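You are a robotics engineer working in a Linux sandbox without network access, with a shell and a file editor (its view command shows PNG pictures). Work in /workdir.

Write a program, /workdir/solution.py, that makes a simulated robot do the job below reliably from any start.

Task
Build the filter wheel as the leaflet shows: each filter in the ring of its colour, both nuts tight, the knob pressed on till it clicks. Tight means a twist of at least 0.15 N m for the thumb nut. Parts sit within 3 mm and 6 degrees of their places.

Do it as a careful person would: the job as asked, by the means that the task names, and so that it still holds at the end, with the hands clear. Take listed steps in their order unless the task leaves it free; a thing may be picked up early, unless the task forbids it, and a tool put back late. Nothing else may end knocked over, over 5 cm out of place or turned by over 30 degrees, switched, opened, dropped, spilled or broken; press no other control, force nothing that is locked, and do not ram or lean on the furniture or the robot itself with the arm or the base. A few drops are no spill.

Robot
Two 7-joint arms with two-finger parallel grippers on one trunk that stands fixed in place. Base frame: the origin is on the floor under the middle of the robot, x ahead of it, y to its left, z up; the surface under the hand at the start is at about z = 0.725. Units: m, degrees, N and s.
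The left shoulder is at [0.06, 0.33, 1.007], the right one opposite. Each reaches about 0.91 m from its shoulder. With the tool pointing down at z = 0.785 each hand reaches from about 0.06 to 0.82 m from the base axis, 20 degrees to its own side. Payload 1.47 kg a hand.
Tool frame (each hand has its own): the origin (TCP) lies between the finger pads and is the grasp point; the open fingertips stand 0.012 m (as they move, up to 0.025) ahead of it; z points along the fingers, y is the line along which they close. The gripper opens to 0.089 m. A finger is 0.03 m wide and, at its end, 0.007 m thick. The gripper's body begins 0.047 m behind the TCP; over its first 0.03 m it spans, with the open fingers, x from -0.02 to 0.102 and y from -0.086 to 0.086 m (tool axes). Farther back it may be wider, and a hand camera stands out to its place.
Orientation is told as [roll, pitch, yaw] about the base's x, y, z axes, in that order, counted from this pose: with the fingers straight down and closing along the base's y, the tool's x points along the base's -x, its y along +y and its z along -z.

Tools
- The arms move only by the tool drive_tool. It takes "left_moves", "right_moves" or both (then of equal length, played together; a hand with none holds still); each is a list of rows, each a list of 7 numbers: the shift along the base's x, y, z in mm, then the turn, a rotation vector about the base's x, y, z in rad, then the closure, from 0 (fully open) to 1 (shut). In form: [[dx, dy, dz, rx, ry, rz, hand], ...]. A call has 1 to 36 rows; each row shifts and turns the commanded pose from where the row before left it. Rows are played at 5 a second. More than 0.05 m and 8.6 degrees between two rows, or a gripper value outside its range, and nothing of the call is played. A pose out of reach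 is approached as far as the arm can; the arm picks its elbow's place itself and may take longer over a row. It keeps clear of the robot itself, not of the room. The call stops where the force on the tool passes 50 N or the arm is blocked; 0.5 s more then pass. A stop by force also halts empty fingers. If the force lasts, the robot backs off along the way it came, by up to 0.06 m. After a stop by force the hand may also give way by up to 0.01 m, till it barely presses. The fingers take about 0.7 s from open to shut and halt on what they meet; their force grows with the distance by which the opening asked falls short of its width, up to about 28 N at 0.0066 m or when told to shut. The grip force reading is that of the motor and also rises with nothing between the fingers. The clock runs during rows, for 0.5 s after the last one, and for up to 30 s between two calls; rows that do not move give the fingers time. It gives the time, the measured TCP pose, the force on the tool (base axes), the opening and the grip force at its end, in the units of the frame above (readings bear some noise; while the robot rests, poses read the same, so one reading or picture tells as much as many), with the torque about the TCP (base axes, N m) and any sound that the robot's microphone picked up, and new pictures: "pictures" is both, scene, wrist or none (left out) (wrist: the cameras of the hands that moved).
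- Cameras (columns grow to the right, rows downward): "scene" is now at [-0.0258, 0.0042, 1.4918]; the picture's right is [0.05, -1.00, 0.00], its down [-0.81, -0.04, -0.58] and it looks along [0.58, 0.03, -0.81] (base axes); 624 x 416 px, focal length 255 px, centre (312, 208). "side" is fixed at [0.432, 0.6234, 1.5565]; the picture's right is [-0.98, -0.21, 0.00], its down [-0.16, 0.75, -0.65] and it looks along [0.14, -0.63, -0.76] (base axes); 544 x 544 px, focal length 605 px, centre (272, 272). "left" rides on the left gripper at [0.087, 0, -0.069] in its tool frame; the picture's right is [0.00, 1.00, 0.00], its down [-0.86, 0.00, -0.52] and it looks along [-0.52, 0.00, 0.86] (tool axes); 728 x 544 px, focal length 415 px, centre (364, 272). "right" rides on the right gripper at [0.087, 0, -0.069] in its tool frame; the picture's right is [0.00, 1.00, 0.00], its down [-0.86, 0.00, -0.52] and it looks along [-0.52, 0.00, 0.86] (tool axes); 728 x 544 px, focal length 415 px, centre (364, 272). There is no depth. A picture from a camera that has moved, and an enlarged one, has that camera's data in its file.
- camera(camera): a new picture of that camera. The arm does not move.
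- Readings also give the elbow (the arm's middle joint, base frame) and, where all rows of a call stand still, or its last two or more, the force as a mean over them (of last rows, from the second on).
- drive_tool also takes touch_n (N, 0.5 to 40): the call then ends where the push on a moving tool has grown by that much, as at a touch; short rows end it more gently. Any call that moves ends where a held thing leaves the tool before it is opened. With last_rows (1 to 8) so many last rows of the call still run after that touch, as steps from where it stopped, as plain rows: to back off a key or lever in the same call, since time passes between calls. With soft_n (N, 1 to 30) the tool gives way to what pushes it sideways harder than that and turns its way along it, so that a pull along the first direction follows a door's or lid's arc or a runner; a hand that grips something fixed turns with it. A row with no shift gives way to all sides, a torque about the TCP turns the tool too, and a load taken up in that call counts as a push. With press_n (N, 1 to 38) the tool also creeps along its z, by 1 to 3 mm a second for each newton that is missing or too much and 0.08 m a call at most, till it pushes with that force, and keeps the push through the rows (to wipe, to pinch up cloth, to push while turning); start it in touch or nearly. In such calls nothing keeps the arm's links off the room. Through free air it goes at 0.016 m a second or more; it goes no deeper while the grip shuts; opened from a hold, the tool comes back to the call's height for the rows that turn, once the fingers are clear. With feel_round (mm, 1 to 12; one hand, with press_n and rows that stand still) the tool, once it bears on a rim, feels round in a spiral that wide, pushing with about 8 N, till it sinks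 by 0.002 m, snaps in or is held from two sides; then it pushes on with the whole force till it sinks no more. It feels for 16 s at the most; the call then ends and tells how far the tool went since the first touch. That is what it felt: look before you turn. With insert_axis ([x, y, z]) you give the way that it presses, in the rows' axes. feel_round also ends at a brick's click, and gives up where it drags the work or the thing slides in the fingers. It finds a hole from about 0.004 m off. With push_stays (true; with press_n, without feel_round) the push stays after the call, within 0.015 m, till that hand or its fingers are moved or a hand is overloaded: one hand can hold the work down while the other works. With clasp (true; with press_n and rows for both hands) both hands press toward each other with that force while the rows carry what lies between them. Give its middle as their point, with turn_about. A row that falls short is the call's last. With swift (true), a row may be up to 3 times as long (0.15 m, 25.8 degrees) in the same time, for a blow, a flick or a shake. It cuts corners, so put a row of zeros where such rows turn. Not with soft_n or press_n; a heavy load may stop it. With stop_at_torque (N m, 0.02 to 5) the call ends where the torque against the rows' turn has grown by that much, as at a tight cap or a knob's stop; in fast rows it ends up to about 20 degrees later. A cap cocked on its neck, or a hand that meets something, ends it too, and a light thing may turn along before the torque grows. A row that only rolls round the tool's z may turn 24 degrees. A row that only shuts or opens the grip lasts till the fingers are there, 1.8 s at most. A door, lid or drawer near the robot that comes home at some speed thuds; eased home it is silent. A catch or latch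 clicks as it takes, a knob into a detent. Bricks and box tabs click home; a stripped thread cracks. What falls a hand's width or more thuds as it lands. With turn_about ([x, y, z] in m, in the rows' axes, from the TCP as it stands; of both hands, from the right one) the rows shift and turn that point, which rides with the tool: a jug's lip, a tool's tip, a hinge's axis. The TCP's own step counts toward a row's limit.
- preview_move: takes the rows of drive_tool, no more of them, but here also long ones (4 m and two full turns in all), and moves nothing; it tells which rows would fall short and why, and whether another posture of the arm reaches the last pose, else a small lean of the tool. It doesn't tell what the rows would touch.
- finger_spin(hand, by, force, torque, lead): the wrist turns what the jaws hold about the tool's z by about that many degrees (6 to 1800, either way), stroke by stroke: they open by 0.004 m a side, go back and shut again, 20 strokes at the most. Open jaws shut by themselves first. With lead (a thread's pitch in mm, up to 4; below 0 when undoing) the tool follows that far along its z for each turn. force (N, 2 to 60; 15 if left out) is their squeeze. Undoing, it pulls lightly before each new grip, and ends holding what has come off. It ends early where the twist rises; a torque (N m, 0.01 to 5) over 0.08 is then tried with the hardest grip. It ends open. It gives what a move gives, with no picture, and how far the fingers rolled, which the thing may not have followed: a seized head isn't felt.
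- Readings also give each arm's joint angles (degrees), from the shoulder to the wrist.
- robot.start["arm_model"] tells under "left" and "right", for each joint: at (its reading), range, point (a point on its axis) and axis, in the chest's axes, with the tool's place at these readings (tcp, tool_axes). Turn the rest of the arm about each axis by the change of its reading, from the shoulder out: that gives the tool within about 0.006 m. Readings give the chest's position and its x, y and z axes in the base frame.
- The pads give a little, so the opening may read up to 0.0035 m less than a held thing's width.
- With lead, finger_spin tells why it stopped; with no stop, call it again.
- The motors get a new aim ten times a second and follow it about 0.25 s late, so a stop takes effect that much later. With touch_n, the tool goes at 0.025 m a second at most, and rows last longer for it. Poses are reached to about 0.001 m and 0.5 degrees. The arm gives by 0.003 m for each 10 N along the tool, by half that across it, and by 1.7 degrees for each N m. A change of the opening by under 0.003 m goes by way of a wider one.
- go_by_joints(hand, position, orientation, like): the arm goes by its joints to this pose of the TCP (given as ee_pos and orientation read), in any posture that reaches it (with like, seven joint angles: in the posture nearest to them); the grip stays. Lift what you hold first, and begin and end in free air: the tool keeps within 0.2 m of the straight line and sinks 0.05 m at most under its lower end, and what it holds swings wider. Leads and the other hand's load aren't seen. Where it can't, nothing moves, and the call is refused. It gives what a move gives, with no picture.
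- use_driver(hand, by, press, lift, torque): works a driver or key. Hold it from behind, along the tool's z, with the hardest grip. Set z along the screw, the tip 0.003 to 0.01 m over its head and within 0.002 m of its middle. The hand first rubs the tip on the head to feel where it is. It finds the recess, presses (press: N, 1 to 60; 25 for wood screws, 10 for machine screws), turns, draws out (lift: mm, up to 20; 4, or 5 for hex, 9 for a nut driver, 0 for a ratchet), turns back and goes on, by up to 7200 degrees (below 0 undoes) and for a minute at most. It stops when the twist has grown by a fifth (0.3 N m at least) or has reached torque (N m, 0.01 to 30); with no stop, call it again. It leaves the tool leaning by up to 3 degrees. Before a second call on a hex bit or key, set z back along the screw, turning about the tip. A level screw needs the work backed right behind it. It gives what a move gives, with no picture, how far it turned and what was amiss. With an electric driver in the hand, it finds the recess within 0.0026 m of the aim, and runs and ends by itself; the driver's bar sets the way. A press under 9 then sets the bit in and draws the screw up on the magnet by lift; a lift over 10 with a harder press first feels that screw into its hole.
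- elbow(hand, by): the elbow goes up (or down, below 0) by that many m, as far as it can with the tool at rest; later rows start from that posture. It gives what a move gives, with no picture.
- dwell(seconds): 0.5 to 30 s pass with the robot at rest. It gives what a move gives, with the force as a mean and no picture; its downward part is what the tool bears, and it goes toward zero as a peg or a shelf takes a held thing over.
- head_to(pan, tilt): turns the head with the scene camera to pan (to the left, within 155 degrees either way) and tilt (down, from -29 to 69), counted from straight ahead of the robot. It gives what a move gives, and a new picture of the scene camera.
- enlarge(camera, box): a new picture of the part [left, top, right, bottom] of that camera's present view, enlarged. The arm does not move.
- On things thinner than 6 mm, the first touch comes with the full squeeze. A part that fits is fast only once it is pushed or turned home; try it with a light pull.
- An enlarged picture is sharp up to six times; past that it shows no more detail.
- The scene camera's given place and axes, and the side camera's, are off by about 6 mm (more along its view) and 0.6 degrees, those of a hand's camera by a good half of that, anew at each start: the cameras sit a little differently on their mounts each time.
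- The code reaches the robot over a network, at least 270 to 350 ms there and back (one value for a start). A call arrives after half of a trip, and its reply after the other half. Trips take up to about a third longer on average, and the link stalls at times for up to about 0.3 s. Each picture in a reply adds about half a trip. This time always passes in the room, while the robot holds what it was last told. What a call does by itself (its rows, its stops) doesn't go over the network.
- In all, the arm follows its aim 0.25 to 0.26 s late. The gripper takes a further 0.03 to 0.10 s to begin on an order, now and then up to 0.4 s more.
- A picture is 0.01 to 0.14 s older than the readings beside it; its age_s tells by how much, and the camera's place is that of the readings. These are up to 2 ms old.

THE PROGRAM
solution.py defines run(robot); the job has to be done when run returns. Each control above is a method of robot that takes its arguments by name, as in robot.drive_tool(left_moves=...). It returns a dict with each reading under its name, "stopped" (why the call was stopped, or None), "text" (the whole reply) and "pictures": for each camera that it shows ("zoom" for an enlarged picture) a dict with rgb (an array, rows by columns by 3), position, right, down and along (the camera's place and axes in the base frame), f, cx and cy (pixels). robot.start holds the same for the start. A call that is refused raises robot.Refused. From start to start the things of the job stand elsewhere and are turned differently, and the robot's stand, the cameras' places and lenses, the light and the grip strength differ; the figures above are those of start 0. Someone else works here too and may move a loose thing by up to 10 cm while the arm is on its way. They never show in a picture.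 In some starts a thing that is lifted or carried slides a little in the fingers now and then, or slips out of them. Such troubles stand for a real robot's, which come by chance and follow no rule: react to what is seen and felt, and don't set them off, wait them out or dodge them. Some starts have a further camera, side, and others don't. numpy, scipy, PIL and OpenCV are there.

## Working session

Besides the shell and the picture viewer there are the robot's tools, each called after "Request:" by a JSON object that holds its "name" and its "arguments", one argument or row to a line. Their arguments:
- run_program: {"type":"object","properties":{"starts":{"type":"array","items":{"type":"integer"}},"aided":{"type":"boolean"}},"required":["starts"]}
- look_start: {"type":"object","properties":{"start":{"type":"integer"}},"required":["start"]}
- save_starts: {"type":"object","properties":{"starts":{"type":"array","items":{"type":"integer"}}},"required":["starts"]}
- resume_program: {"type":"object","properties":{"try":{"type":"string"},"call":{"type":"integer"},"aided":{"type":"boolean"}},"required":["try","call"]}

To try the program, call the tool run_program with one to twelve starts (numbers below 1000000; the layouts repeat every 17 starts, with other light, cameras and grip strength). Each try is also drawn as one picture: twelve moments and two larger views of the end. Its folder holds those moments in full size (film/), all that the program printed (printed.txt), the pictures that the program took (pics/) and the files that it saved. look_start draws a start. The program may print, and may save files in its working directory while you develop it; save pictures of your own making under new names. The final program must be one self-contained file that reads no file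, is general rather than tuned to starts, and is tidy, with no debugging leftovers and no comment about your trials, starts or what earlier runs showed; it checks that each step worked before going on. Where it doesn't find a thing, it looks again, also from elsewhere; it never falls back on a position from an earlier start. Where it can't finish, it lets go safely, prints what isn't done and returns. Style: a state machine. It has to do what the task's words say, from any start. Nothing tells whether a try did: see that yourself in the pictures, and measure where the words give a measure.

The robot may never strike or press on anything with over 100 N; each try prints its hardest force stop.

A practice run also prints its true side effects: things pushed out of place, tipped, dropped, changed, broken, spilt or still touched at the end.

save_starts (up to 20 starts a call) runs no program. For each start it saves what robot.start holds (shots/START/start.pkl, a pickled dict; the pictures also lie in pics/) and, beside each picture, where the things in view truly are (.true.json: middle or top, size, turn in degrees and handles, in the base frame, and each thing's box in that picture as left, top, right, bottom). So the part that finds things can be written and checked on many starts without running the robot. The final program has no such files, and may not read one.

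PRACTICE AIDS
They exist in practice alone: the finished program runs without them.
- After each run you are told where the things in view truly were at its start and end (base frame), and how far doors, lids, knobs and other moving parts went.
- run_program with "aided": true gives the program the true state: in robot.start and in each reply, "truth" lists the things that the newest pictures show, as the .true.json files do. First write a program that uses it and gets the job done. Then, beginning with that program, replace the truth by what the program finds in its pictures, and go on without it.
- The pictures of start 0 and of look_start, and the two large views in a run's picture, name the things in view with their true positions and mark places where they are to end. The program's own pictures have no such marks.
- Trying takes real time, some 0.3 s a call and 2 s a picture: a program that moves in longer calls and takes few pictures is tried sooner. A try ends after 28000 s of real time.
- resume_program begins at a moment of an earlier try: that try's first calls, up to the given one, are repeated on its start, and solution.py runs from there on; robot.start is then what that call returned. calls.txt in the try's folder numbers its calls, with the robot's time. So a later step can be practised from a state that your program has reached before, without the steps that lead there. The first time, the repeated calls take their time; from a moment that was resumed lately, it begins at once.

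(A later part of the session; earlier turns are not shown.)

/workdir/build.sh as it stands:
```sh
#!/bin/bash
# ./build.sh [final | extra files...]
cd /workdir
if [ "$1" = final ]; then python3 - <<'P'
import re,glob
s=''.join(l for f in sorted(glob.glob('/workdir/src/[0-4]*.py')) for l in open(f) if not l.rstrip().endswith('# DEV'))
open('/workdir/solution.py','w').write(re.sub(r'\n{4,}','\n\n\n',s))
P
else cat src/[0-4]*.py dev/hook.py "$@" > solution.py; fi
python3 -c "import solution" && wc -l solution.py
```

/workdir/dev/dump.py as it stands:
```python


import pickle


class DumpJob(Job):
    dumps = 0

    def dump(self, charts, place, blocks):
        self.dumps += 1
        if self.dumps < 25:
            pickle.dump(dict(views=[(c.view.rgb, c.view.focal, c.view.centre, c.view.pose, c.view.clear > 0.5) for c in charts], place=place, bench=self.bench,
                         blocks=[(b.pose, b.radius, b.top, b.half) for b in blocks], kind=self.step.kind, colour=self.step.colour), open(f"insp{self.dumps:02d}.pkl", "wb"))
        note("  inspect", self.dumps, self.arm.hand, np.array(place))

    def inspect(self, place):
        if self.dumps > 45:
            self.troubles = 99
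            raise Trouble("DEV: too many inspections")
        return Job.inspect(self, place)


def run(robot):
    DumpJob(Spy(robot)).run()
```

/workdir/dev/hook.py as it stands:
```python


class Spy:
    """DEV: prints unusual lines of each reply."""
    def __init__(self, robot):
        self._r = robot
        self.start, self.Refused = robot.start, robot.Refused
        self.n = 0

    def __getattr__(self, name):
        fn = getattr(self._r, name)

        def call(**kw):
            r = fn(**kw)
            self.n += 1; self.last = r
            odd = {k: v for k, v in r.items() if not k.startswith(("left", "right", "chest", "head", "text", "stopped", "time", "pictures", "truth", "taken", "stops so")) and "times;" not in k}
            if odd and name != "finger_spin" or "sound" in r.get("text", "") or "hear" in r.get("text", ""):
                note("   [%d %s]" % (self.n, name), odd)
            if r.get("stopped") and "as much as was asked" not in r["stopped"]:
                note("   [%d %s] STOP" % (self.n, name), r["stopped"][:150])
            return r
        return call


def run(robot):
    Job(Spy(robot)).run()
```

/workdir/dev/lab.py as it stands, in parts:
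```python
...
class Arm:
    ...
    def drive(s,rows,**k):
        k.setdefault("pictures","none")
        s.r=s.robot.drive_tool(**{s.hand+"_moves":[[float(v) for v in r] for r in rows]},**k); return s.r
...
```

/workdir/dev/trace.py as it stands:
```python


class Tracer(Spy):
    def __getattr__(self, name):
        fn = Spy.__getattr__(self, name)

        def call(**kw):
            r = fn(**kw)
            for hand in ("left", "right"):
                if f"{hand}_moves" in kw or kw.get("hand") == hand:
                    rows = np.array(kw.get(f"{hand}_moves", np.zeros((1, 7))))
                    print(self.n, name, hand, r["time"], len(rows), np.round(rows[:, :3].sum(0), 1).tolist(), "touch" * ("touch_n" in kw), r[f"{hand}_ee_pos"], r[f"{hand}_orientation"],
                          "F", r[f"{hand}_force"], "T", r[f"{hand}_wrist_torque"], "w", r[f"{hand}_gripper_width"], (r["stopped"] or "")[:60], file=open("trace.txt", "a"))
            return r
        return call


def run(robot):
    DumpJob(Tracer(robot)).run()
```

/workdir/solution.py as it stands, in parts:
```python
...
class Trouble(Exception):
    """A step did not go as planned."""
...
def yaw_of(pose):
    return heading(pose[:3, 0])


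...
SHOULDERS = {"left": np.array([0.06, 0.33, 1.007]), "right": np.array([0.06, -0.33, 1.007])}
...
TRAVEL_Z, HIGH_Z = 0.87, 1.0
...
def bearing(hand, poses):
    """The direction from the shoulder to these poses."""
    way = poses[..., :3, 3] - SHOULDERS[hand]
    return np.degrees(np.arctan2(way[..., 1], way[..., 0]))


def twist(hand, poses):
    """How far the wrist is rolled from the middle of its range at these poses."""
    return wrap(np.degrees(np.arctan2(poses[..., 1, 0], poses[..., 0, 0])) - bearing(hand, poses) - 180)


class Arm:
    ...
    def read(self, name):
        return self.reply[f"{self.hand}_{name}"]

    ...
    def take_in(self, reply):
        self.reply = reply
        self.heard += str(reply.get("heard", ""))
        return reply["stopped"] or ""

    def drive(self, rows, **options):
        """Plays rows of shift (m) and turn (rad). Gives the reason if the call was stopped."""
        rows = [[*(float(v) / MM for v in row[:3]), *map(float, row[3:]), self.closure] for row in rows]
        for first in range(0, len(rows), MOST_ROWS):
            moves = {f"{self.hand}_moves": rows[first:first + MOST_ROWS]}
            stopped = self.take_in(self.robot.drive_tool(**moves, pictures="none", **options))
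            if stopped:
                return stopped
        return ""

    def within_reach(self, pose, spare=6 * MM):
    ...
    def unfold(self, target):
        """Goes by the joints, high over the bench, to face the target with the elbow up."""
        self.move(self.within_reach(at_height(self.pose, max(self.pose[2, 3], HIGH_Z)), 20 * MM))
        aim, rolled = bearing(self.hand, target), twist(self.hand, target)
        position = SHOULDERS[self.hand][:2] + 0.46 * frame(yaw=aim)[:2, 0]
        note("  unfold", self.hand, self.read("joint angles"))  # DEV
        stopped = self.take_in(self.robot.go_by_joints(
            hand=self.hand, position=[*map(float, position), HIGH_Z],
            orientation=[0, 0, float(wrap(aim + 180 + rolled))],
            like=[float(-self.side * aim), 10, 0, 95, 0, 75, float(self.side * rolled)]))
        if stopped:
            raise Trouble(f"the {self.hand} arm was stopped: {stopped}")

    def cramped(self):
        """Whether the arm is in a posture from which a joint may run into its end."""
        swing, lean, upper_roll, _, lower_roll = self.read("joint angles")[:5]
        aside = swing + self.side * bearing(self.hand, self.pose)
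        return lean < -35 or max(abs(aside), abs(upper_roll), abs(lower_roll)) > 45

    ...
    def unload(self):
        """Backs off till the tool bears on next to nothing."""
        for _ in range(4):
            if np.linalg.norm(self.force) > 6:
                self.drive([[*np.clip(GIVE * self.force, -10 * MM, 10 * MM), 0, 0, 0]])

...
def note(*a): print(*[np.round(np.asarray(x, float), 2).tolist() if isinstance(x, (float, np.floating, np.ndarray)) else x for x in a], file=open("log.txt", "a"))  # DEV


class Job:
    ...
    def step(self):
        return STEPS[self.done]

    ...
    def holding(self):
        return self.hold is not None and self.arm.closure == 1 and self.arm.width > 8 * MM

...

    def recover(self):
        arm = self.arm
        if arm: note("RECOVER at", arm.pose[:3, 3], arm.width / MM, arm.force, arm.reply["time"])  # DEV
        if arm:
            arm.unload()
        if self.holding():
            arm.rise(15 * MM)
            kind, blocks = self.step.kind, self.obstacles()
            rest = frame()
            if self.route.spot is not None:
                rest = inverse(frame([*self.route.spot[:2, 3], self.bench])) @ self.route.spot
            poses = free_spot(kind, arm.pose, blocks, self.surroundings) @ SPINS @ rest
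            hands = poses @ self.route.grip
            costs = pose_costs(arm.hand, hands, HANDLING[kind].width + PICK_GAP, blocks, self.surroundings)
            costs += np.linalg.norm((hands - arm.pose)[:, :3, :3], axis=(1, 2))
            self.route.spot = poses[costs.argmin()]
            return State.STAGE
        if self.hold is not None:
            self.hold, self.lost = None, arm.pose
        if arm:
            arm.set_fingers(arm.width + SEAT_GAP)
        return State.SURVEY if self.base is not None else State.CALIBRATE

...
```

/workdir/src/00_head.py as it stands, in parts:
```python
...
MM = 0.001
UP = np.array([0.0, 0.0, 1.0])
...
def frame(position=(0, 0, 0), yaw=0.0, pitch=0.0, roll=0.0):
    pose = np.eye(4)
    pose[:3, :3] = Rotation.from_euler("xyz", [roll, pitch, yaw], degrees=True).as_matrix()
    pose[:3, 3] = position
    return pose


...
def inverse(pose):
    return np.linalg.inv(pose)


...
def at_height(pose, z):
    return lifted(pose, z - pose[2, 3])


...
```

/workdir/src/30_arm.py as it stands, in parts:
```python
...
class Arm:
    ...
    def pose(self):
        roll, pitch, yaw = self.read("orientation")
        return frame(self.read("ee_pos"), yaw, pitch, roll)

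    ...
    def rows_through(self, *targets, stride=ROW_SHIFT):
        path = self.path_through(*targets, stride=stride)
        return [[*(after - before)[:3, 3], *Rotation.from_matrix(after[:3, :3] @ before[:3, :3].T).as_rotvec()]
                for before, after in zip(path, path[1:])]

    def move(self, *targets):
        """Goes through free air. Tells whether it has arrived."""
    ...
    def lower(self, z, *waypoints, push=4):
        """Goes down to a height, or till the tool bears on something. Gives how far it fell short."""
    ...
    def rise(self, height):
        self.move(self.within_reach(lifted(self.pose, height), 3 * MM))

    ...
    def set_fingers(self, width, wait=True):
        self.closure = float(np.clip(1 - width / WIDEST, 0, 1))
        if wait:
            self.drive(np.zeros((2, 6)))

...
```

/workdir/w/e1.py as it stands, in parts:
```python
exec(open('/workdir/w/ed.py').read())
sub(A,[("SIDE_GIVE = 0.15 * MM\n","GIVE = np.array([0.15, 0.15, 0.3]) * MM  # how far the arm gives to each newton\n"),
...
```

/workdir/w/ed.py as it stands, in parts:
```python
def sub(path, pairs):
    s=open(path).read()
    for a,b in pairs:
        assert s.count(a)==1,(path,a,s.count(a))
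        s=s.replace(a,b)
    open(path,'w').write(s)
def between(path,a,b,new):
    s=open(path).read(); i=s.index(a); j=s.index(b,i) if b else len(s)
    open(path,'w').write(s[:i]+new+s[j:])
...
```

```bash
cd /workdir && cp solution_v4.py solution.py; cat runs/031_start47/log.txt | cut -c1-260; tail -32 runs/031_start47/trace.txt | cut -c1-220; ls runs/031_start47 runs/031_start47/pics | tr '\n' ' ' | cut -c1-1500
```

```text
  unfold left [6.2, -54.3, -29.2, 138.3, -23.3, 92.1, -90.8]
left [-0.78, 1.71, 5.65] [0.16, 0.1, -0.37] [634.54, 69.68, 737.86] 0.03 0.7
  MISS [-0.1, 4.1, 2.3] [0.25, 0.5, 1.05] [-0.3, -0.2, -18.2] [107.5, 47.6, -160.7, 138.8, 14.4, 87.5, 101.9] 308.49 120.0 []
  unfold right [20.5, -62.0, -35.2, 137.3, -30.8, 98.1, -81.2]
right [3.7, 0.49, -2.71] [-0.14, -0.08, 0.12] [635.49, 70.62, 735.99] 0.03 0.7
head [-0.37, 0.42, 1.27] [-0.23, 0.74, 0.5]
survey: missing [('bush', 'yellow')] least 0.68
  unfold left [107.6, 49.0, -160.0, 139.8, 14.9, 87.3, 102.1]
TROUBLE search: it found no way there; nothing moved
RECOVER at [0.25, 0.5, 1.05] 88.9 [-0.1, -1.1, -1.0] 83.6
survey: missing [('bush', 'yellow')] least 0.68
  unfold left [107.6, 49.0, -160.0, 139.8, 14.9, 87.3, 102.1]
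  inspect 1 left [0.53, 0.31]
  lump [531.5, 313.5, 741.43] 273 [532.86, 315.22, 730.19] axis [-0.02, -0.58, 0.81] 0.49
  lump [639.5, 238.5, 750.43] 40 [651.54, 235.02, 735.65] axis [-0.65, 0.25, 0.72] 0.34
  unfold right [-53.8, -45.5, 8.1, 140.3, 5.7, 84.8, -126.9]
  inspect 2 right [0.91, -0.02]
  unfold left [-7.0, -50.2, -22.3, 139.7, -16.9, 88.3, 132.2]
  inspect 3 left [0.82, 0.36]
  lump [823.5, 365.5, 735.43] 376 [824.74, 365.04, 725.12] axis [-0.0, 0.01, 1.0] 0.84
  found [824.74, 365.04, 725.12] lean 0.0 0.84
== spacer bush left 4.88 tilt 25.0 ('staged at', [0.49, 0.18, 0.725], 'lean', 0, 'hand', 25) 163.9
 grip 24.0 [-0.32, -0.36, 0.84] 0.69
 staged [0.51, -0.15, 0.62] [-20.3, 23.8, 46.2, 142.1, 69.6, -8.8, -91.3]
== spacer bush left 0.36 tilt 0.0  188.1
  unfold left [-7.6, -21.0, 21.5, 138.5, 28.3, 41.7, -43.9]
 seen [-0.1, -0.98] 0.83
 grip 25.1 [-0.34, -0.29, 1.24] 0.66
 insert 0 slid [-0.01, -0.04, 0.0] 0.55
   off [0.15, -1.17, 72.79] short -0.71 [-0.4, 0.4, 2.5]
 verify [-0.31, 0.75] 0.0 0.59
peak MB 404
66 drive_tool left 117.7 13 [-271.0, 159.4, 170.1]  [0.2486, 0.4999, 1.0493] [0.0, -0.1, -26.6] F [0.1, 0.7, 0.5] T [-0.01, -0.02, 0.03] w 0.0889 
67 drive_tool right 118.7 1 [0.0, 0.0, 0.0]  [0.2503, -0.4999, 1.0493] [0.1, -0.1, -101.7] F [0.1, -0.1, -0.1] T [0.03, 0.0, 0.0] w 0.0888 
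68 go_by_joints right 124.3 1 [0.0, 0.0, 0.0]  [0.4973, -0.1869, 1.0002] [0.1, 0.2, 89.6] F [-0.2, 0.5, -0.3] T [-0.04, -0.04, -0.03] w 0.0888 
69 drive_tool right 127.7 12 [294.0, 96.3, -94.7]  [0.7907, -0.0909, 0.9067] [-33.6, -14.5, 89.3] F [-0.5, 0.6, 0.2] T [-0.02, 0.01, -0.01] w 0.0888 
71 drive_tool right 132.9 19 [23.7, 37.7, 23.8]  [0.8147, -0.0535, 0.9288] [0.2, 36.1, -159.6] F [0.6, -0.9, 0.2] T [0.0, 0.0, 0.01] w 0.0888 
73 drive_tool right 138.0 19 [-42.1, 13.9, -23.3]  [0.7725, -0.0406, 0.9044] [33.6, -14.5, -49.4] F [0.2, 0.2, -0.1] T [0.03, 0.01, 0.02] w 0.0888 
75 drive_tool right 144.1 23 [-522.5, -459.4, 145.6]  [0.2481, -0.5004, 1.051] [-0.2, 0.1, -113.3] F [0.0, 0.1, 0.6] T [-0.03, -0.01, -0.01] w 0.0888 
76 drive_tool left 145.1 1 [0.0, 0.0, 0.0]  [0.2491, 0.4994, 1.0496] [0.0, 0.0, -26.6] F [-0.4, -0.6, -0.7] T [0.02, -0.02, 0.02] w 0.0889 
77 go_by_joints left 150.9 1 [0.0, 0.0, 0.0]  [0.52, 0.3307, 1.0] [0.0, -0.3, 67.7] F [-0.3, 0.0, -0.4] T [0.02, 0.0, 0.02] w 0.0889 
78 drive_tool left 153.9 11 [254.6, 1.4, -125.9]  [0.7744, 0.3336, 0.874] [-10.7, -4.5, 68.0] F [-0.1, 0.0, -0.4] T [0.04, 0.01, -0.01] w 0.0889 
80 drive_tool left 158.9 18 [40.8, 27.4, 9.0]  [0.8148, 0.3603, 0.883] [-0.2, 11.6, -177.8] F [0.6, -0.5, 0.7] T [-0.01, 0.03, -0.03] w 0.0889 
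82 drive_tool left 163.9 18 [-42.4, 26.1, -8.9]  [0.7712, 0.3861, 0.8735] [10.9, -5.0, -63.2] F [0.4, -0.8, 0.9] T [0.0, 0.01, -0.02] w 0.0889 
84 drive_tool left 173.1 26 [49.9, -17.6, -79.3]  [0.8222, 0.3682, 0.7947] [0.3, 25.1, 136.4] F [0.1, -0.6, -0.2] T [-0.03, -0.02, -0.01] w 0.0392 
85 drive_tool left 175.5 8 [-1.1, 0.3, -35.5] touch [0.8215, 0.3687, 0.7587] [-0.5, 25.1, 136.1] F [0.4, 0.1, 0.1] T [0.0, -0.02, 0.03] w 0.0392 
86 drive_tool left 176.8 2 [-0.4, -0.2, -2.5] touch [0.8207, 0.3693, 0.7564] [0.2, 25.1, 136.9] F [-1.1, 0.5, -0.1] T [0.0, 0.01, -0.01] w 0.0392 
87 drive_tool left 178.2 2 [0.0, 0.0, 0.0]  [0.8206, 0.3691, 0.7562] [0.2, 25.1, 136.9] F [0.4, -0.9, -0.1] T [0.0, 0.01, 0.01] w 0.024 
89 drive_tool left 182.5 14 [-334.6, -186.0, 13.2]  [0.4861, 0.1814, 0.7698] [0.4, 25.0, 140.2] F [0.1, -0.5, 0.3] T [-0.01, 0.02, -0.02] w 0.024 
90 drive_tool left 184.3 4 [0.0, -0.1, -19.4] touch [0.4872, 0.1835, 0.7562] [0.4, 25.0, 140.2] F [-0.4, -0.4, 1.7] T [-0.02, -0.03, -0.01] w 0.024 stopped in row 4 (left hand): the force on the tool changed 
91 drive_tool left 185.6 2 [-0.1, -0.1, -5.8] touch [0.4865, 0.1829, 0.756] [0.4, 25.0, 140.2] F [0.0, 0.4, 0.8] T [0.04, -0.02, -0.03] w 0.024 stopped in row 2 (left hand): the force on the tool changed 
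92 drive_tool left 187.1 2 [0.0, 0.0, 0.0]  [0.4864, 0.1829, 0.7559] [0.4, 25.0, 140.2] F [0.2, 0.1, -0.2] T [-0.01, 0.03, -0.01] w 0.0393 
93 drive_tool left 188.1 1 [0.0, 0.0, 32.0]  [0.4862, 0.1837, 0.7885] [0.4, 24.9, 140.2] F [0.9, -0.4, 0.0] T [0.02, -0.03, 0.05] w 0.0393 
94 drive_tool left 190.5 7 [0.0, 0.0, 211.5]  [0.4869, 0.1829, 1.0007] [0.4, 24.9, 140.2] F [0.1, 1.1, -0.1] T [-0.02, 0.0, 0.0] w 0.0393 
95 go_by_joints left 192.1 1 [0.0, 0.0, 0.0]  [0.4942, 0.178, 0.9999] [-0.2, 0.2, 149.8] F [0.2, 0.0, -0.6] T [0.03, 0.01, 0.02] w 0.0393 
96 drive_tool left 195.0 10 [-3.8, 1.8, -208.1]  [0.4903, 0.1798, 0.7916] [0.1, -0.3, 149.3] F [0.1, -0.4, -0.7] T [0.0, 0.06, 0.0] w 0.0393 
98 drive_tool left 198.0 8 [0.0, -1.0, -34.8] touch [0.4904, 0.1784, 0.7568] [0.1, -0.2, 149.8] F [1.1, -0.1, -0.2] T [0.02, -0.01, 0.0] w 0.0393 
99 drive_tool left 199.2 2 [-0.1, 0.4, -3.0] touch [0.4903, 0.1795, 0.7535] [-0.1, 0.3, 149.8] F [-0.4, -0.8, -0.2] T [0.0, 0.02, -0.01] w 0.0393 
100 drive_tool left 200.7 2 [0.0, 0.0, 0.0]  [0.4902, 0.1795, 0.7535] [-0.1, 0.3, 149.8] F [0.3, -0.5, 0.0] T [-0.04, -0.01, -0.04] w 0.0251 
102 drive_tool left 204.2 10 [143.8, -109.7, 85.0]  [0.6348, 0.0691, 0.8391] [-0.1, 0.3, 134.8] F [-0.3, -0.3, 0.1] T [-0.01, 0.02, -0.01] w 0.0238 
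104 drive_tool left 208.8 16 [-0.2, 1.2, -73.8] touch [0.634, 0.0709, 0.7656] [-0.1, 0.3, 135.3] F [-0.4, 0.4, 2.5] T [0.0, -0.03, 0.04] w 0.0238 
105 drive_tool left 210.2 2 [0.0, 0.0, 0.0]  [0.6341, 0.0709, 0.7655] [0.0, 0.2, 135.3] F [0.2, 0.1, 0.0] T [-0.01, 0.01, 0.01] w 0.0299 
106 drive_tool left 211.4 1 [0.0, 0.0, 32.0]  [0.6337, 0.0713, 0.7978] [-0.1, 0.3, 135.3] F [-0.2, 0.2, -0.2] T [0.0, 0.04, 0.0] w 0.0299 
108 drive_tool left 217.2 22 [-383.7, 428.7, 252.2]  [0.252, 0.4993, 1.0493] [0.1, -0.1, -158.7] F [-0.4, -1.0, -0.3] T [-0.01, 0.01, 0.03] w 0.0299 
runs/031_start47: calls.txt film film.png insp01.pkl insp02.pkl insp03.pkl log.txt pics printed.txt solution.py trace.txt  runs/031_start47/pics: 000_left.json 000_left.png 000_right.json 000_right.png 000_scene.json 000_scene.png 000_side.json 000_side.png 004_scene.json 004_scene.png 005_zoom.json 005_zoom.png 006_zoom.json 006_zoom.png 007_zoom.json 007_zoom.png 008_zoom.json 008_zoom.png 009_zoom.json 009_zoom.png 010_zoom.json 010_zoom.png 016_left.json 016_left.png 018_left.json 018_left.png 021_left.json 021_left.png 023_left.json 023_left.png 026_left.json 026_left.png 028_left.json 028_left.png 036_right.json 036_right.png 039_right.json 039_right.png 041_right.json 041_right.png 044_right.json 044_right.png 046_right.json 046_right.png 049_right.json 049_right.png 053_scene.json 053_scene.png 054_zoom.json 054_zoom.png 055_zoom.json 055_zoom.png 056_zoom.json 056_zoom.png 057_zoom.json 057_zoom.png 058_zoom.json 058_zoom.png 059_zoom.json 059_zoom.png 064_scene.json 064_scene.png 065_zoom.json 065_zoom.png 066_zoom.json 066_zoom.png 067_zoom.json 067_zoom.png 068_zoom.json 068_zoom.png 069_zoom.json 069_zoom.png 070_zoom.json 070_zoom.png 076_left.json 076_left.png 079_left.json 079_left.png 081_left.json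 081_left.png 088_right.json 088_right.png 091_right.json 091_right.png 093_right.json 093_right.png 100_left.json 100_left.png 102_left.json 102_left.png 105_left.json 105_left.png 111_zoom.json 111_zoom.png 122_left.json 122_left.png 126_zoom.json 126_zoom.png 128
```

```bash
cd /workdir && tail -9 runs/031_start47/calls.txt; cat > dev/jam.py <<'E'


def run(robot):
    arm = Arm(Tracer(robot), "left")
    arm.closure = 1.0
    def mark(t): print("--", t, file=open("trace.txt", "a"))
    def attempt(t, f):
        mark(t)
        try: f()
        except Trouble as e: mark(f"TROUBLE {e}")
    p = frame([0, 1.2 * MM, 0]) @ arm.pose
    attempt("lower", lambda: arm.lower(p[2, 3] - 40 * MM, p))
    for shift in ([4, 0], [-3, 3], [-3, -3]):
        attempt("side", lambda: arm.drive([[shift[0] * MM, shift[1] * MM, 0, 0, 0, 0]]))
        attempt("unload", arm.unload)
    for turn in ((0, 12, 0), (0, 0, 12)):
        q = arm.pose
        c = q @ frame(-22 * MM * UP)
        attempt("tilt", lambda: arm.drive(arm.rows_through(c @ frame((0, 0, 0), *turn) @ inverse(c) @ q)))
        attempt("lower", lambda: arm.lower(arm.pose[2, 3] - 15 * MM))
        attempt("rise", lambda: arm.rise(15 * MM))
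        attempt("unload", arm.unload)
        attempt("back", lambda: arm.move(at_height(q, arm.pose[2, 3])))
    arm.set_fingers(30 * MM)
    arm.rise(40 * MM)
E
./build.sh dev/dump.py dev/trace.py dev/jam.py
```

```text
100 200.7 s drive_tool
101 201.0 s enlarge
102 204.2 s drive_tool
103 204.6 s enlarge
104 208.8 s drive_tool
105 210.2 s drive_tool
106 211.4 s drive_tool
107 211.7 s camera
108 217.2 s drive_tool
1960 solution.py
```

Request:
{"name": "resume_program", "arguments": {
  "try": "031_start47",
  "call": 104
}}

```text
start 47: the program ran to its end; ended at 232 s after 18 calls; force stops 0; side effects: none; picture: runs/032_start47/film.png
truly, at the start (base frame, m): spacer bush middle [0.825, 0.365, 0.731], turned -81.0 degrees; filter disc middle [0.504, 0.348, 0.738], turned 173.0 degrees; purple filter middle [0.736, 0.068, 0.734], turned -135.0 degrees; blue filter middle [0.569, -0.259, 0.734], turned 38.0 degrees; teal filter middle [0.77, -0.095, 0.734], turned 88.0 degrees; green filter middle [0.515, 0.115, 0.734], turned -133.0 degrees; yellow filter middle [0.638, -0.154, 0.734], turned -55.0 degrees; orange filter middle [0.755, -0.199, 0.734], turned 101.0 degrees; red filter middle [0.794, 0.064, 0.734], turned -171.0 degrees; white filter middle [0.424, -0.016, 0.734], turned -4.0 degrees; bridge bar middle [0.758, 0.322, 0.73], turned 86.0 degrees; thumb nut middle [0.652, 0.235, 0.733], turned 179.0 degrees; thumb nut middle [0.572, -0.085, 0.733], turned 34.0 degrees; wheel knob middle [0.507, 0.02, 0.735], turned -76.0 degrees; clamp washer middle [0.555, -0.375, 0.729], turned -90.0 degrees; rotor thumb nut middle [0.63, -0.37, 0.733], turned 90.0 degrees
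truly, at the end (base frame, m): spacer bush middle [0.635, 0.07, 0.743], turned -83.0 degrees; filter disc middle [0.504, 0.348, 0.738], turned 173.0 degrees; purple filter middle [0.736, 0.068, 0.734], turned -135.0 degrees; blue filter middle [0.569, -0.259, 0.734], turned 38.0 degrees; teal filter middle [0.77, -0.095, 0.734], turned 88.0 degrees; green filter middle [0.515, 0.115, 0.734], turned -133.0 degrees; yellow filter middle [0.638, -0.154, 0.734], turned -55.0 degrees; orange filter middle [0.755, -0.199, 0.734], turned 101.0 degrees; red filter middle [0.794, 0.064, 0.734], turned -171.0 degrees; white filter middle [0.424, -0.016, 0.734], turned -4.0 degrees; bridge bar middle [0.758, 0.322, 0.73], turned 86.0 degrees; thumb nut middle [0.652, 0.235, 0.733], turned 179.0 degrees; thumb nut middle [0.572, -0.085, 0.733], turned 34.0 degrees; wheel knob middle [0.507, 0.02, 0.735], turned -76.0 degrees; filter wheel leaflet middle [0.922, 0.069, 0.858], turned -91.0 degrees
```

```bash
cd /workdir && cut -c1-200 runs/032_start47/trace.txt | sed 's/drive_tool left //'
```

```text
-- lower
2 213.1 10 [0.0, 1.2, -40.0] touch [0.634, 0.0715, 0.7657] [0.0, 0.4, 135.4] F [0.0, -0.3, 0.3] T [-0.02, -0.01, 0.01] w 0.0237 stopped in row 3 (left hand): the force on the tool chan
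-- side
3 214.2 1 [4.0, 0.0, 0.0]  [0.6352, 0.0709, 0.7658] [0.2, 0.2, 135.3] F [-3.7, -0.6, 2.0] T [-0.01, 0.03, -0.01] w 0.0237 
-- unload
-- side
4 215.2 1 [-3.0, 3.0, 0.0]  [0.6343, 0.0717, 0.7659] [0.2, 0.6, 135.2] F [-0.9, -2.9, -1.3] T [-0.09, -0.02, 0.01] w 0.0237 
-- unload
-- side
5 216.2 1 [-3.0, -3.0, 0.0]  [0.6335, 0.0716, 0.7666] [-0.1, 0.7, 135.4] F [3.3, -3.0, -2.3] T [0.0, -0.05, -0.01] w 0.0237 
-- unload
-- tilt
6 217.4 2 [-3.3, 3.2, -0.5]  [0.6306, 0.0741, 0.766] [0.0, 12.5, 135.4] F [4.8, -3.7, -1.4] T [-0.02, -0.08, 0.01] w 0.0237 
-- lower
7 218.7 4 [0.7, -0.6, -15.0] touch [0.6304, 0.0743, 0.7657] [-0.1, 12.5, 135.4] F [1.9, -2.7, -0.9] T [-0.03, -0.04, 0.0] w 0.0237 stopped in row 2 (left hand): the force on the tool c
-- rise
8 219.8 1 [0.0, 0.0, 15.0]  [0.6308, 0.0744, 0.7813] [-0.1, 12.8, 135.4] F [5.9, -3.1, -0.7] T [-0.07, -0.08, 0.0] w 0.0237 
-- unload
9 220.8 1 [0.9, -0.5, -0.2]  [0.6308, 0.0744, 0.7813] [-0.1, 12.7, 135.4] F [2.4, -2.0, 0.4] T [-0.04, -0.05, -0.03] w 0.0237 
-- back
10 222.0 2 [2.7, -2.8, 0.0]  [0.6334, 0.0715, 0.7822] [0.0, 0.7, 135.3] F [3.7, -3.8, 1.1] T [-0.11, -0.14, -0.03] w 0.0237 
-- tilt
11 223.2 2 [3.2, 3.2, -0.5]  [0.6365, 0.0737, 0.7814] [10.4, 0.4, 135.3] F [3.5, -5.8, -0.3] T [0.53, -0.56, 0.02] w 0.0243 
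-- lower
12 224.6 4 [0.5, -0.9, -15.0] touch [0.6365, 0.0737, 0.7814] [10.1, 0.4, 135.1] F [3.6, -3.9, -0.2] T [0.42, -0.4, -0.01] w 0.0243 stopped in row 2 (left hand): the force on the tool c
-- rise
13 225.6 1 [0.0, 0.0, 15.0]  [0.6354, 0.0761, 0.7963] [11.9, 0.0, 135.1] F [2.9, -2.2, 0.3] T [-0.06, -0.04, 0.01] w 0.0243 
14 226.6 1 [1.1, -2.4, 0.1]  [0.6361, 0.0756, 0.7952] [10.0, 0.2, 135.2] F [-2.7, 1.8, -1.6] T [0.09, 0.02, -0.01] w 0.0243 
-- unload
-- back
15 227.8 2 [-2.7, -4.1, 0.0]  [0.633, 0.0721, 0.7953] [0.3, 0.9, 135.2] F [-3.4, 3.8, 1.5] T [0.04, 0.1, -0.03] w 0.0239 
16 229.7 2 [0.0, 0.0, 0.0]  [0.6329, 0.0722, 0.7952] [0.3, 0.8, 135.2] F [0.1, -0.2, 0.2] T [0.01, 0.03, 0.0] w 0.0304 
17 230.9 2 [0.0, 0.0, 40.0]  [0.6331, 0.0697, 0.8361] [-0.1, 1.2, 135.2] F [-0.8, -0.4, -0.2] T [0.03, -0.01, 0.01] w 0.0304 
18 231.9 1 [-0.2, 2.5, -0.9]  [0.6345, 0.072, 0.8355] [0.3, 0.8, 135.2] F [-0.3, 0.1, 0.3] T [0.02, 0.03, 0.01] w 0.0301 
```

Request:
{"name": "resume_program", "arguments": {
  "try": "031_start47",
  "call": 102
}}

```text
start 47: the program ran to its end; ended at 232 s after 20 calls; force stops 0; side effects: none; picture: runs/033_start47/film.png
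truly, at the start (base frame, m): spacer bush middle [0.825, 0.365, 0.731], turned -81.0 degrees; filter disc middle [0.504, 0.348, 0.738], turned 173.0 degrees; purple filter middle [0.736, 0.068, 0.734], turned -135.0 degrees; blue filter middle [0.569, -0.259, 0.734], turned 38.0 degrees; teal filter middle [0.77, -0.095, 0.734], turned 88.0 degrees; green filter middle [0.515, 0.115, 0.734], turned -133.0 degrees; yellow filter middle [0.638, -0.154, 0.734], turned -55.0 degrees; orange filter middle [0.755, -0.199, 0.734], turned 101.0 degrees; red filter middle [0.794, 0.064, 0.734], turned -171.0 degrees; white filter middle [0.424, -0.016, 0.734], turned -4.0 degrees; bridge bar middle [0.758, 0.322, 0.73], turned 86.0 degrees; thumb nut middle [0.652, 0.235, 0.733], turned 179.0 degrees; thumb nut middle [0.572, -0.085, 0.733], turned 34.0 degrees; wheel knob middle [0.507, 0.02, 0.735], turned -76.0 degrees; clamp washer middle [0.555, -0.375, 0.729], turned -90.0 degrees; rotor thumb nut middle [0.63, -0.37, 0.733], turned 90.0 degrees
truly, at the end (base frame, m): spacer bush middle [0.635, 0.07, 0.743], turned -87.0 degrees; filter disc middle [0.504, 0.348, 0.738], turned 173.0 degrees; purple filter middle [0.736, 0.068, 0.734], turned -135.0 degrees; blue filter middle [0.569, -0.259, 0.734], turned 38.0 degrees; teal filter middle [0.77, -0.095, 0.734], turned 88.0 degrees; green filter middle [0.515, 0.115, 0.734], turned -133.0 degrees; yellow filter middle [0.638, -0.154, 0.734], turned -55.0 degrees; orange filter middle [0.755, -0.199, 0.734], turned 101.0 degrees; red filter middle [0.794, 0.064, 0.734], turned -171.0 degrees; white filter middle [0.424, -0.016, 0.734], turned -4.0 degrees; bridge bar middle [0.758, 0.322, 0.73], turned 86.0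 degrees; thumb nut middle [0.652, 0.235, 0.733], turned 179.0 degrees; thumb nut middle [0.572, -0.085, 0.733], turned 34.0 degrees; wheel knob middle [0.507, 0.02, 0.735], turned -76.0 degrees; filter wheel leaflet middle [0.922, 0.069, 0.858], turned -91.0 degrees
```

```bash
cd /workdir && cp solution_v4.py solution.py; cut -c1-200 runs/033_start47/trace.txt | sed 's/drive_tool left //'
```

```text
-- lower
2 210.3 10 [0.0, 1.2, -40.0] touch [0.6348, 0.0714, 0.7999] [0.0, 0.4, 134.9] F [-1.2, -1.1, -0.5] T [0.0, -0.01, -0.03] w 0.0237 
3 211.3 1 [-0.2, -0.2, -1.8] touch [0.6354, 0.071, 0.799] [0.1, 0.4, 134.9] F [-1.7, -0.6, 0.0] T [0.0, 0.03, -0.01] w 0.0237 
-- side
4 212.3 1 [4.0, 0.0, 0.0]  [0.6357, 0.071, 0.7986] [0.4, 0.0, 134.8] F [-8.6, 1.1, 2.0] T [-0.02, 0.23, -0.05] w 0.0237 
-- unload
5 213.4 1 [-1.3, 0.2, 0.6]  [0.6355, 0.0709, 0.7986] [0.2, 0.1, 134.9] F [-4.6, 0.4, 0.6] T [-0.02, 0.13, -0.04] w 0.0237 
-- side
6 214.4 1 [-3.0, 3.0, 0.0]  [0.6343, 0.0718, 0.799] [0.1, 0.7, 134.8] F [-0.3, -3.1, -1.3] T [-0.06, -0.01, -0.01] w 0.0237 
-- unload
-- side
7 215.4 1 [-3.0, -3.0, 0.0]  [0.6333, 0.0716, 0.7996] [-0.1, 0.7, 135.0] F [2.4, -1.7, 0.4] T [-0.03, -0.06, -0.04] w 0.0237 
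-- unload
-- tilt
8 216.7 2 [-3.2, 3.2, -0.5]  [0.6307, 0.0745, 0.7983] [-0.2, 12.4, 135.1] F [5.5, -3.0, -2.0] T [-0.01, -0.03, -0.02] w 0.0237 
-- lower
9 218.3 4 [0.8, -0.5, -15.0] touch [0.6306, 0.0743, 0.7854] [-0.2, 12.4, 135.1] F [2.8, -1.3, 2.4] T [-0.03, -0.07, -0.01] w 0.0237 
10 219.3 1 [0.4, -0.2, -2.1] touch [0.6306, 0.0741, 0.7828] [-0.3, 12.3, 135.2] F [2.8, -0.1, 1.4] T [0.03, -0.01, 0.01] w 0.0237 
-- rise
11 220.3 1 [0.0, 0.0, 15.0]  [0.6306, 0.0741, 0.7952] [-0.2, 12.1, 135.1] F [4.2, -0.2, -1.6] T [0.03, -0.02, 0.03] w 0.0237 
12 221.4 1 [0.0, 0.0, 2.6]  [0.6306, 0.0743, 0.7969] [-0.1, 12.1, 135.2] F [2.8, -0.7, -2.1] T [0.0, -0.02, 0.0] w 0.0237 
-- unload
-- back
13 222.6 2 [2.7, -2.7, 0.0]  [0.6336, 0.0709, 0.799] [-0.3, 1.2, 134.7] F [2.7, -0.9, 1.0] T [-0.05, -0.12, 0.06] w 0.0237 
-- tilt
14 223.8 2 [3.3, 3.2, -0.5]  [0.6372, 0.0744, 0.7994] [11.2, 1.4, 134.7] F [4.1, 0.2, 0.3] T [0.11, -0.29, -0.02] w 0.0239 
-- lower
15 225.1 4 [0.6, 0.0, -15.0] touch [0.6374, 0.0743, 0.7991] [11.4, 1.3, 134.5] F [3.6, 0.0, -1.2] T [0.11, -0.24, 0.0] w 0.0239 stopped in row 2 (left hand): the force on the tool chan
-- rise
16 226.2 1 [0.0, 0.0, 15.0]  [0.6368, 0.0748, 0.8123] [11.5, 1.3, 134.6] F [6.3, -1.7, -4.6] T [0.09, -0.26, 0.03] w 0.0239 
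-- unload
17 227.2 1 [0.9, -0.3, -1.4]  [0.637, 0.0748, 0.8125] [11.6, 1.2, 134.5] F [1.5, 0.1, -1.9] T [0.05, -0.14, 0.0] w 0.0239 
-- back
18 228.4 2 [-3.4, -3.9, 0.0]  [0.6336, 0.0714, 0.8129] [0.0, 1.1, 135.0] F [0.5, 1.3, 0.5] T [0.07, 0.02, 0.03] w 0.0239 
19 230.6 2 [0.0, 0.0, 0.0]  [0.6328, 0.0705, 0.812] [0.0, 1.1, 135.0] F [-0.1, -0.2, 0.4] T [0.01, -0.01, 0.0] w 0.03 
20 232.0 2 [0.0, 0.0, 40.0]  [0.6321, 0.0697, 0.8516] [0.0, 1.1, 135.0] F [-0.6, 0.0, -0.4] T [0.02, 0.01, -0.02] w 0.03 
```

```bash
cd /workdir && cat src/25_stray.py; cat w/ed.py; cat dev/drops.py
```

```text
# ------------------------------------------------------------------------ finding fallen parts
# A fallen part may lie any way up and on top of anything, so it is seen from several sides.

VOXEL = 3 * MM
UPRIGHT = 5


def colour_lumps(charts, kind, colour, place, blocks):
    """The middles of the lumps that have this colour from all sides and rest on something, the
    densest first, and the cloud of points that have it."""
    bench, half = charts[0].bench, 0.1 + radius_of(kind)
    ticks = np.arange(-half, half, VOXEL)
    heights = bench + np.arange(VOXEL / 2, 0.11, VOXEL)
    points = np.stack(np.meshgrid(place[0] + ticks, place[1] + ticks, heights, indexing="ij"), axis=-1)
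    shown = votes = 0
    for chart in charts:
        cells = chart.cast(points)
        shown, votes = shown + chart.valid[cells], votes + chart.patches(colour)[cells]
    solid = np.where(votes >= shown, 1.0, 0.2) * (votes >= 2)
    for block in blocks:
        solid[solid > 0] *= block.distance(points[solid > 0]) > 1 * MM
    spread = np.array([radius_of(kind), radius_of(kind), 12 * MM]) / 2 / VOXEL
    density = ndimage.gaussian_filter(solid, spread, mode="constant")
    peaks = (density == ndimage.maximum_filter(density, 5)) & (density > 0.08)
    middles = points[peaks][np.argsort(-density[peaks])]
    over = np.min([middles[:, 2] - bench, *(block.distance(middles) for block in blocks)], axis=0)
    return middles[over < radius_of(kind) + 12 * MM], points[solid == 1]


def likely_turns(kind, cloud):
    """The orientations in which a part may lie, as poses about its middle."""
    if kind == "bar":
        axis = np.linalg.svd(cloud - cloud.mean(0), full_matrices=False)[2][0]
        return [frame((0, 0, 0), heading(axis) + yaw, pitch - np.degrees(np.arcsin(axis[2])), roll)
                for yaw in (-3, -1.5, 0, 1.5, 3) for pitch in range(-9, 10, 3) for roll in range(-36, 37, 12)]
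    count, steepest = {"disc": (2500, 36), "bush": (400, 97)}.get(kind, (400, 180))
    leans = np.degrees(np.arccos(1 - 2 * np.arange(count) / (count - 1)))
    return [frame((0, 0, 0), 137.508 * k, lean) for k, lean in enumerate(leans[leans <= steepest])]


def stray_outline(kind, pose, view, count):
    if kind == "bar":
        return BAR_OUTLINE
    return round_outline(SHAPES[kind], carry(inverse(pose), view.eye), count * (2 if kind == "disc" else 1))


def fit_stray(views, kind, middle, cloud, bench):
    """The pose of a part that lies near this middle, and not sunk into the bench, and its match."""
    def match(pose, pictures, shifts, count):
        scores = [view.match(stray_outline(kind, pose, view, count), pose, shifts) for view in pictures]
        return np.mean(scores, axis=0) * (carry(pose, hull)[:, 2].min() + shifts[:, 2] > bench - 2.5 * MM)

    def polish(start):
        pose = start
        for reach in (2 * step, 1.4 * step, 1.2 * MM, 0.7 * MM):
            sights = [(view, stray_outline(kind, pose, view, 40), lambda v, base=pose: base @ nudge(v))
                      for view in views]
            pose = pose @ nudge(refine(sights, np.zeros(6), (reach,), np.array([3 * MM] * 3 + [0.2] * 3))[0])
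        strayed = np.linalg.norm((pose - start)[:3, 3]) > radius_of(kind)
        return pose, 0.0 if strayed else match(pose, views, np.zeros((1, 3)), 40)[0]

    step, aside, apart = (2.3 * MM, 8, 2) if kind in LARGE else (1.3 * MM, 5, 15)
    hull = hull_of(kind)
    coarse = [view.coarser(middle, step) for view in views]
    shifts = np.mgrid[-aside:aside + 1, -aside:aside + 1, -7:8].reshape(3, -1).T * step
    tries = []
    for turn in likely_turns(kind, cloud):
        pose = frame(middle) @ turn @ frame(-core_of(kind))
        scores = match(pose, coarse, shifts, 20)
        tries.append((scores.max(), frame(shifts[scores.argmax()]) @ pose))
    distinct = []
    for _, pose in sorted(tries, key=lambda tried: -tried[0]):
        if len(distinct) < 6 and all(lean_of(inverse(other) @ pose) > apart for other in distinct):
            distinct.append(pose)
    return max(map(polish, distinct), key=lambda fit: fit[1])


def hollowness(views, pose):
    """How much darker the middle of the knob's top face looks than its rim. The bore shows so."""
    top = height_of("knob") * UP
    rim, middle = (carry(pose, circle(top, radius)[:, :3]) for radius in (11 * MM, 3 * MM))
    shades = [np.log(view.sample(view.image, view.project(rim)).mean() + 1)
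              - np.log(view.sample(view.image, view.project(middle)).mean() + 1)
              for view in views if (view.eye - rim[0]) @ pose[:3, 2] > 0.2 * np.linalg.norm(view.eye - rim[0])]
    return np.mean(shades) if shades else 0.35


def is_another(charts, kind, colour, middle, match):
    """Whether a lump looks more like an upright part of another kind."""
    rivals = [identify(chart, colour, middle) for chart in charts]
    return sum(rival.kind != kind and rival.match > match for rival in filter(None, rivals)) >= 2


def find_stray(charts, kind, colour, place, blocks):
    """A part that lies near a place and is none of these blocks, if the pictures show one."""
    middles, cloud = colour_lumps(charts, kind, colour, place, blocks)
    views = [chart.view for chart in charts]
    known = [block for block in blocks if block.radius > 9 * MM]
    least = 0.45 if kind == "nut" else 0.5
    for middle in sorted(middles[:6], key=lambda point: np.linalg.norm(point[:2] - place)):
        near = cloud[np.linalg.norm(cloud - middle, axis=1) < 1.3 * radius_of(kind)]
        if len(near) < 10:
            continue
        pose, match = fit_stray(views, kind, middle, near, charts[0].bench)
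        note("  lump", middle / MM, len(near), pose[:3, 3] / MM, "axis", pose[:3, 2], match)  # DEV
        free = all(block.distance(carry(pose, core_of(kind))) > 2.5 * MM for block in known)
        if match > least and free and not is_another(charts, kind, colour, middle, match):
            if kind == "knob":
                note("  hollow", hollowness(views, pose), hollowness(views, upended(kind, pose)))  # DEV
                pose = min(pose, upended(kind, pose), key=lambda tried: hollowness(views, tried))
            if lean_of(pose) < UPRIGHT:
                pose = levelled(pose)
                if kind == "disc":
                    readings = [read_disc(chart, pose) for chart in charts]
                    pose = frame(pose[:3, 3], yaw_of(max(readings, key=lambda reading: reading.match).pose))
            return Sighting(kind, colour, pose, match, close_up=True)
    return None


def sub(path, pairs):
    s=open(path).read()
    for a,b in pairs:
        assert s.count(a)==1,(path,a,s.count(a))
        s=s.replace(a,b)
    open(path,'w').write(s)
def between(path,a,b,new):
    s=open(path).read(); i=s.index(a); j=s.index(b,i) if b else len(s)
    open(path,'w').write(s[:i]+new+s[j:])
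H,W,F,S,A,P,J=['/workdir/src/'+n for n in '00_head.py 10_view.py 20_find.py 25_stray.py 30_arm.py 35_plan.py 40_job.py'.split()]


import pickle


class DJob(Job):
    P = 0.55
    KINDS = ("bush", "disc", "filter", "bar", "nut", "knob")
    dumps = 0
    dropped = -1

    def __init__(self, robot):
        Job.__init__(self, robot)
        self.rng = np.random.default_rng(int(abs(robot.start["left_ee_pos"][0] * 1e4)) + SEED)

    def carry_to(self, target):
        arm = self.arm
        if self.route.spot is None and self.dropped != self.done and self.step.kind in self.KINDS:
            self.dropped = self.done
            if self.rng.random() < self.P:
                load = np.vstack([gripper_points(HANDLING[self.step.kind].width), carry(self.hold, hull_of(self.step.kind))])
                blocks = self.obstacles()
                path = arm.path_through(target)
                p = path[int(self.rng.uniform(0.1, 1) * len(path))]
                tilt = 0 if self.step.kind in LARGE else self.rng.choice([0, -30, 45, 55])
                p = arm.within_reach(p @ frame(pitch=tilt), 15 * MM)
                sh = lambda pose: carrying_height(pose, load, blocks, self.surroundings)
                p = at_height(p, sh(p) + self.rng.choice([0, 0.02, 0.05]))
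                arm.travel(p, sh)
                note("DROP", self.step.name, "at", p[:3, 3], "tilt", tilt)
                arm.set_fingers(HANDLING[self.step.kind].width + 8 * MM)
                raise Trouble("dropped on purpose")
        Job.carry_to(self, target)

    def dump(self, charts, place, blocks):
        self.dumps += 1
        truth = [t for t in self.robot.last.get("truth", []) if np.hypot(*(np.array(t.get("middle", [9, 9])[:2]) - place)) < 0.2 and (self.step.colour in t["name"] or self.step.kind in t["name"] and self.step.kind != "filter")] if 0 else self.robot.last.get("truth")
        pickle.dump(dict(views=[(c.view.rgb, c.view.focal, c.view.centre, c.view.pose, c.view.clear > 0.5) for c in charts], place=place, bench=self.bench,
                         blocks=[(b.pose, b.radius, b.top, b.half) for b in blocks], kind=self.step.kind, colour=self.step.colour, truth=truth), open(f"insp{self.dumps:02d}.pkl", "wb"))
        note("  inspect", self.dumps, self.arm.hand, np.array(place))


SEED = 0


def run(robot):
    DJob(Spy(robot)).run()
```

```bash
cd /workdir && python3 - <<'E'
exec(open('/workdir/w/ed.py').read())
sub(J,[('''        if self.holding():
            arm.rise(15 * MM)
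            kind, blocks''','''        if self.holding() and self.lift_free():
            kind, blocks'''),
('''    def recover(self):
        arm = self.arm
''','''    def lift_free(self):
        """Lifts the held part a little. Tells whether it came along."""
        try:
            self.arm.rise(15 * MM)
        except Trouble:
            self.arm.unload()
            return False
        return self.holding()

    def recover(self):
        """Sets a held part down on the bench, or lets go of it where it is stuck, and looks anew."""
        arm = self.arm
''')])
between(A,'''        aim, rolled = bearing(self.hand, target), twist(self.hand, target)
        position =''','''        if stopped:
            raise Trouble(f"the {self.hand} arm was stopped: {stopped}")

    def cramped''','''        aim, rolled = bearing(self.hand, target), twist(self.hand, target)
        position = SHOULDERS[self.hand][:2] + 0.46 * frame(yaw=aim)[:2, 0]
        facing = frame([*position, HIGH_Z], aim + 180 + rolled)
        note("  unfold", self.hand, self.read("joint angles"))  # DEV
        swing = functools.partial(
            self.robot.go_by_joints, hand=self.hand, position=facing[:3, 3].tolist(),
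            orientation=[0, 0, float(yaw_of(facing))],
            like=[float(-self.side * aim), 10, 0, 95, 0, 75, float(self.side * rolled)])
        try:
            stopped = self.take_in(swing())
        except self.robot.Refused:
            note("  REFUSED")  # DEV
            self.move(facing)
            stopped = self.take_in(swing())
''')
E
cat > dev/stuck.py <<'E'


class StuckJob(DumpJob):
    """DEV: pretends that parts jam part-way in, and that go_by_joints is refused at times."""
    jammed = ()

    def insert(self):
        kind, arm = self.step.kind, self.arm
        if kind in self.jammed:
            return DumpJob.insert(self)
        lower, rise, job = arm.lower, arm.rise, self
        short = {"bush": 36, "disc": 25, "bar": 10, "filter": 4, "nut": 10.5, "knob": 12.5}[kind] * MM

        def stuck_lower(z, *w, **k):
            del arm.lower
            job.jammed += (kind,)
            arm.rise = stuck_rise
            return lower(z + short, *w, **k) + short

        def stuck_rise(h):
            if job.holding():
                raise Trouble("pretend jam")
            del arm.rise
            rise(h)
        arm.lower = stuck_lower
        return DumpJob.insert(self)

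    def survey(self):
        for arm in self.arms.values():
            arm.__dict__.pop("rise", None); arm.__dict__.pop("lower", None)
        return DumpJob.survey(self)


class Refuser(Tracer):
    k = 0

    def go_by_joints(self, **kw):
        self.k += 1
        if self.k % 3 == 0:
            raise self.Refused("pretend")
        return Tracer.__getattr__(self, "go_by_joints")(**kw)


def run(robot):
    StuckJob(Refuser(robot)).run()
E
./build.sh dev/dump.py dev/trace.py dev/stuck.py; sed -n '/def unfold/,/def cramped/p' solution.py
```

```text
1996 solution.py
    def unfold(self, target):
        """Goes by the joints, high over the bench, to face the target with the elbow up."""
        self.move(self.within_reach(at_height(self.pose, max(self.pose[2, 3], HIGH_Z)), 20 * MM))
        aim, rolled = bearing(self.hand, target), twist(self.hand, target)
        position = SHOULDERS[self.hand][:2] + 0.46 * frame(yaw=aim)[:2, 0]
        facing = frame([*position, HIGH_Z], aim + 180 + rolled)
        note("  unfold", self.hand, self.read("joint angles"))  # DEV
        swing = functools.partial(
            self.robot.go_by_joints, hand=self.hand, position=facing[:3, 3].tolist(),
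            orientation=[0, 0, float(yaw_of(facing))],
            like=[float(-self.side * aim), 10, 0, 95, 0, 75, float(self.side * rolled)])
        try:
            stopped = self.take_in(swing())
        except self.robot.Refused:
            note("  REFUSED")  # DEV
            self.move(facing)
            stopped = self.take_in(swing())
        if stopped:
            raise Trouble(f"the {self.hand} arm was stopped: {stopped}")

    def cramped(self):
```

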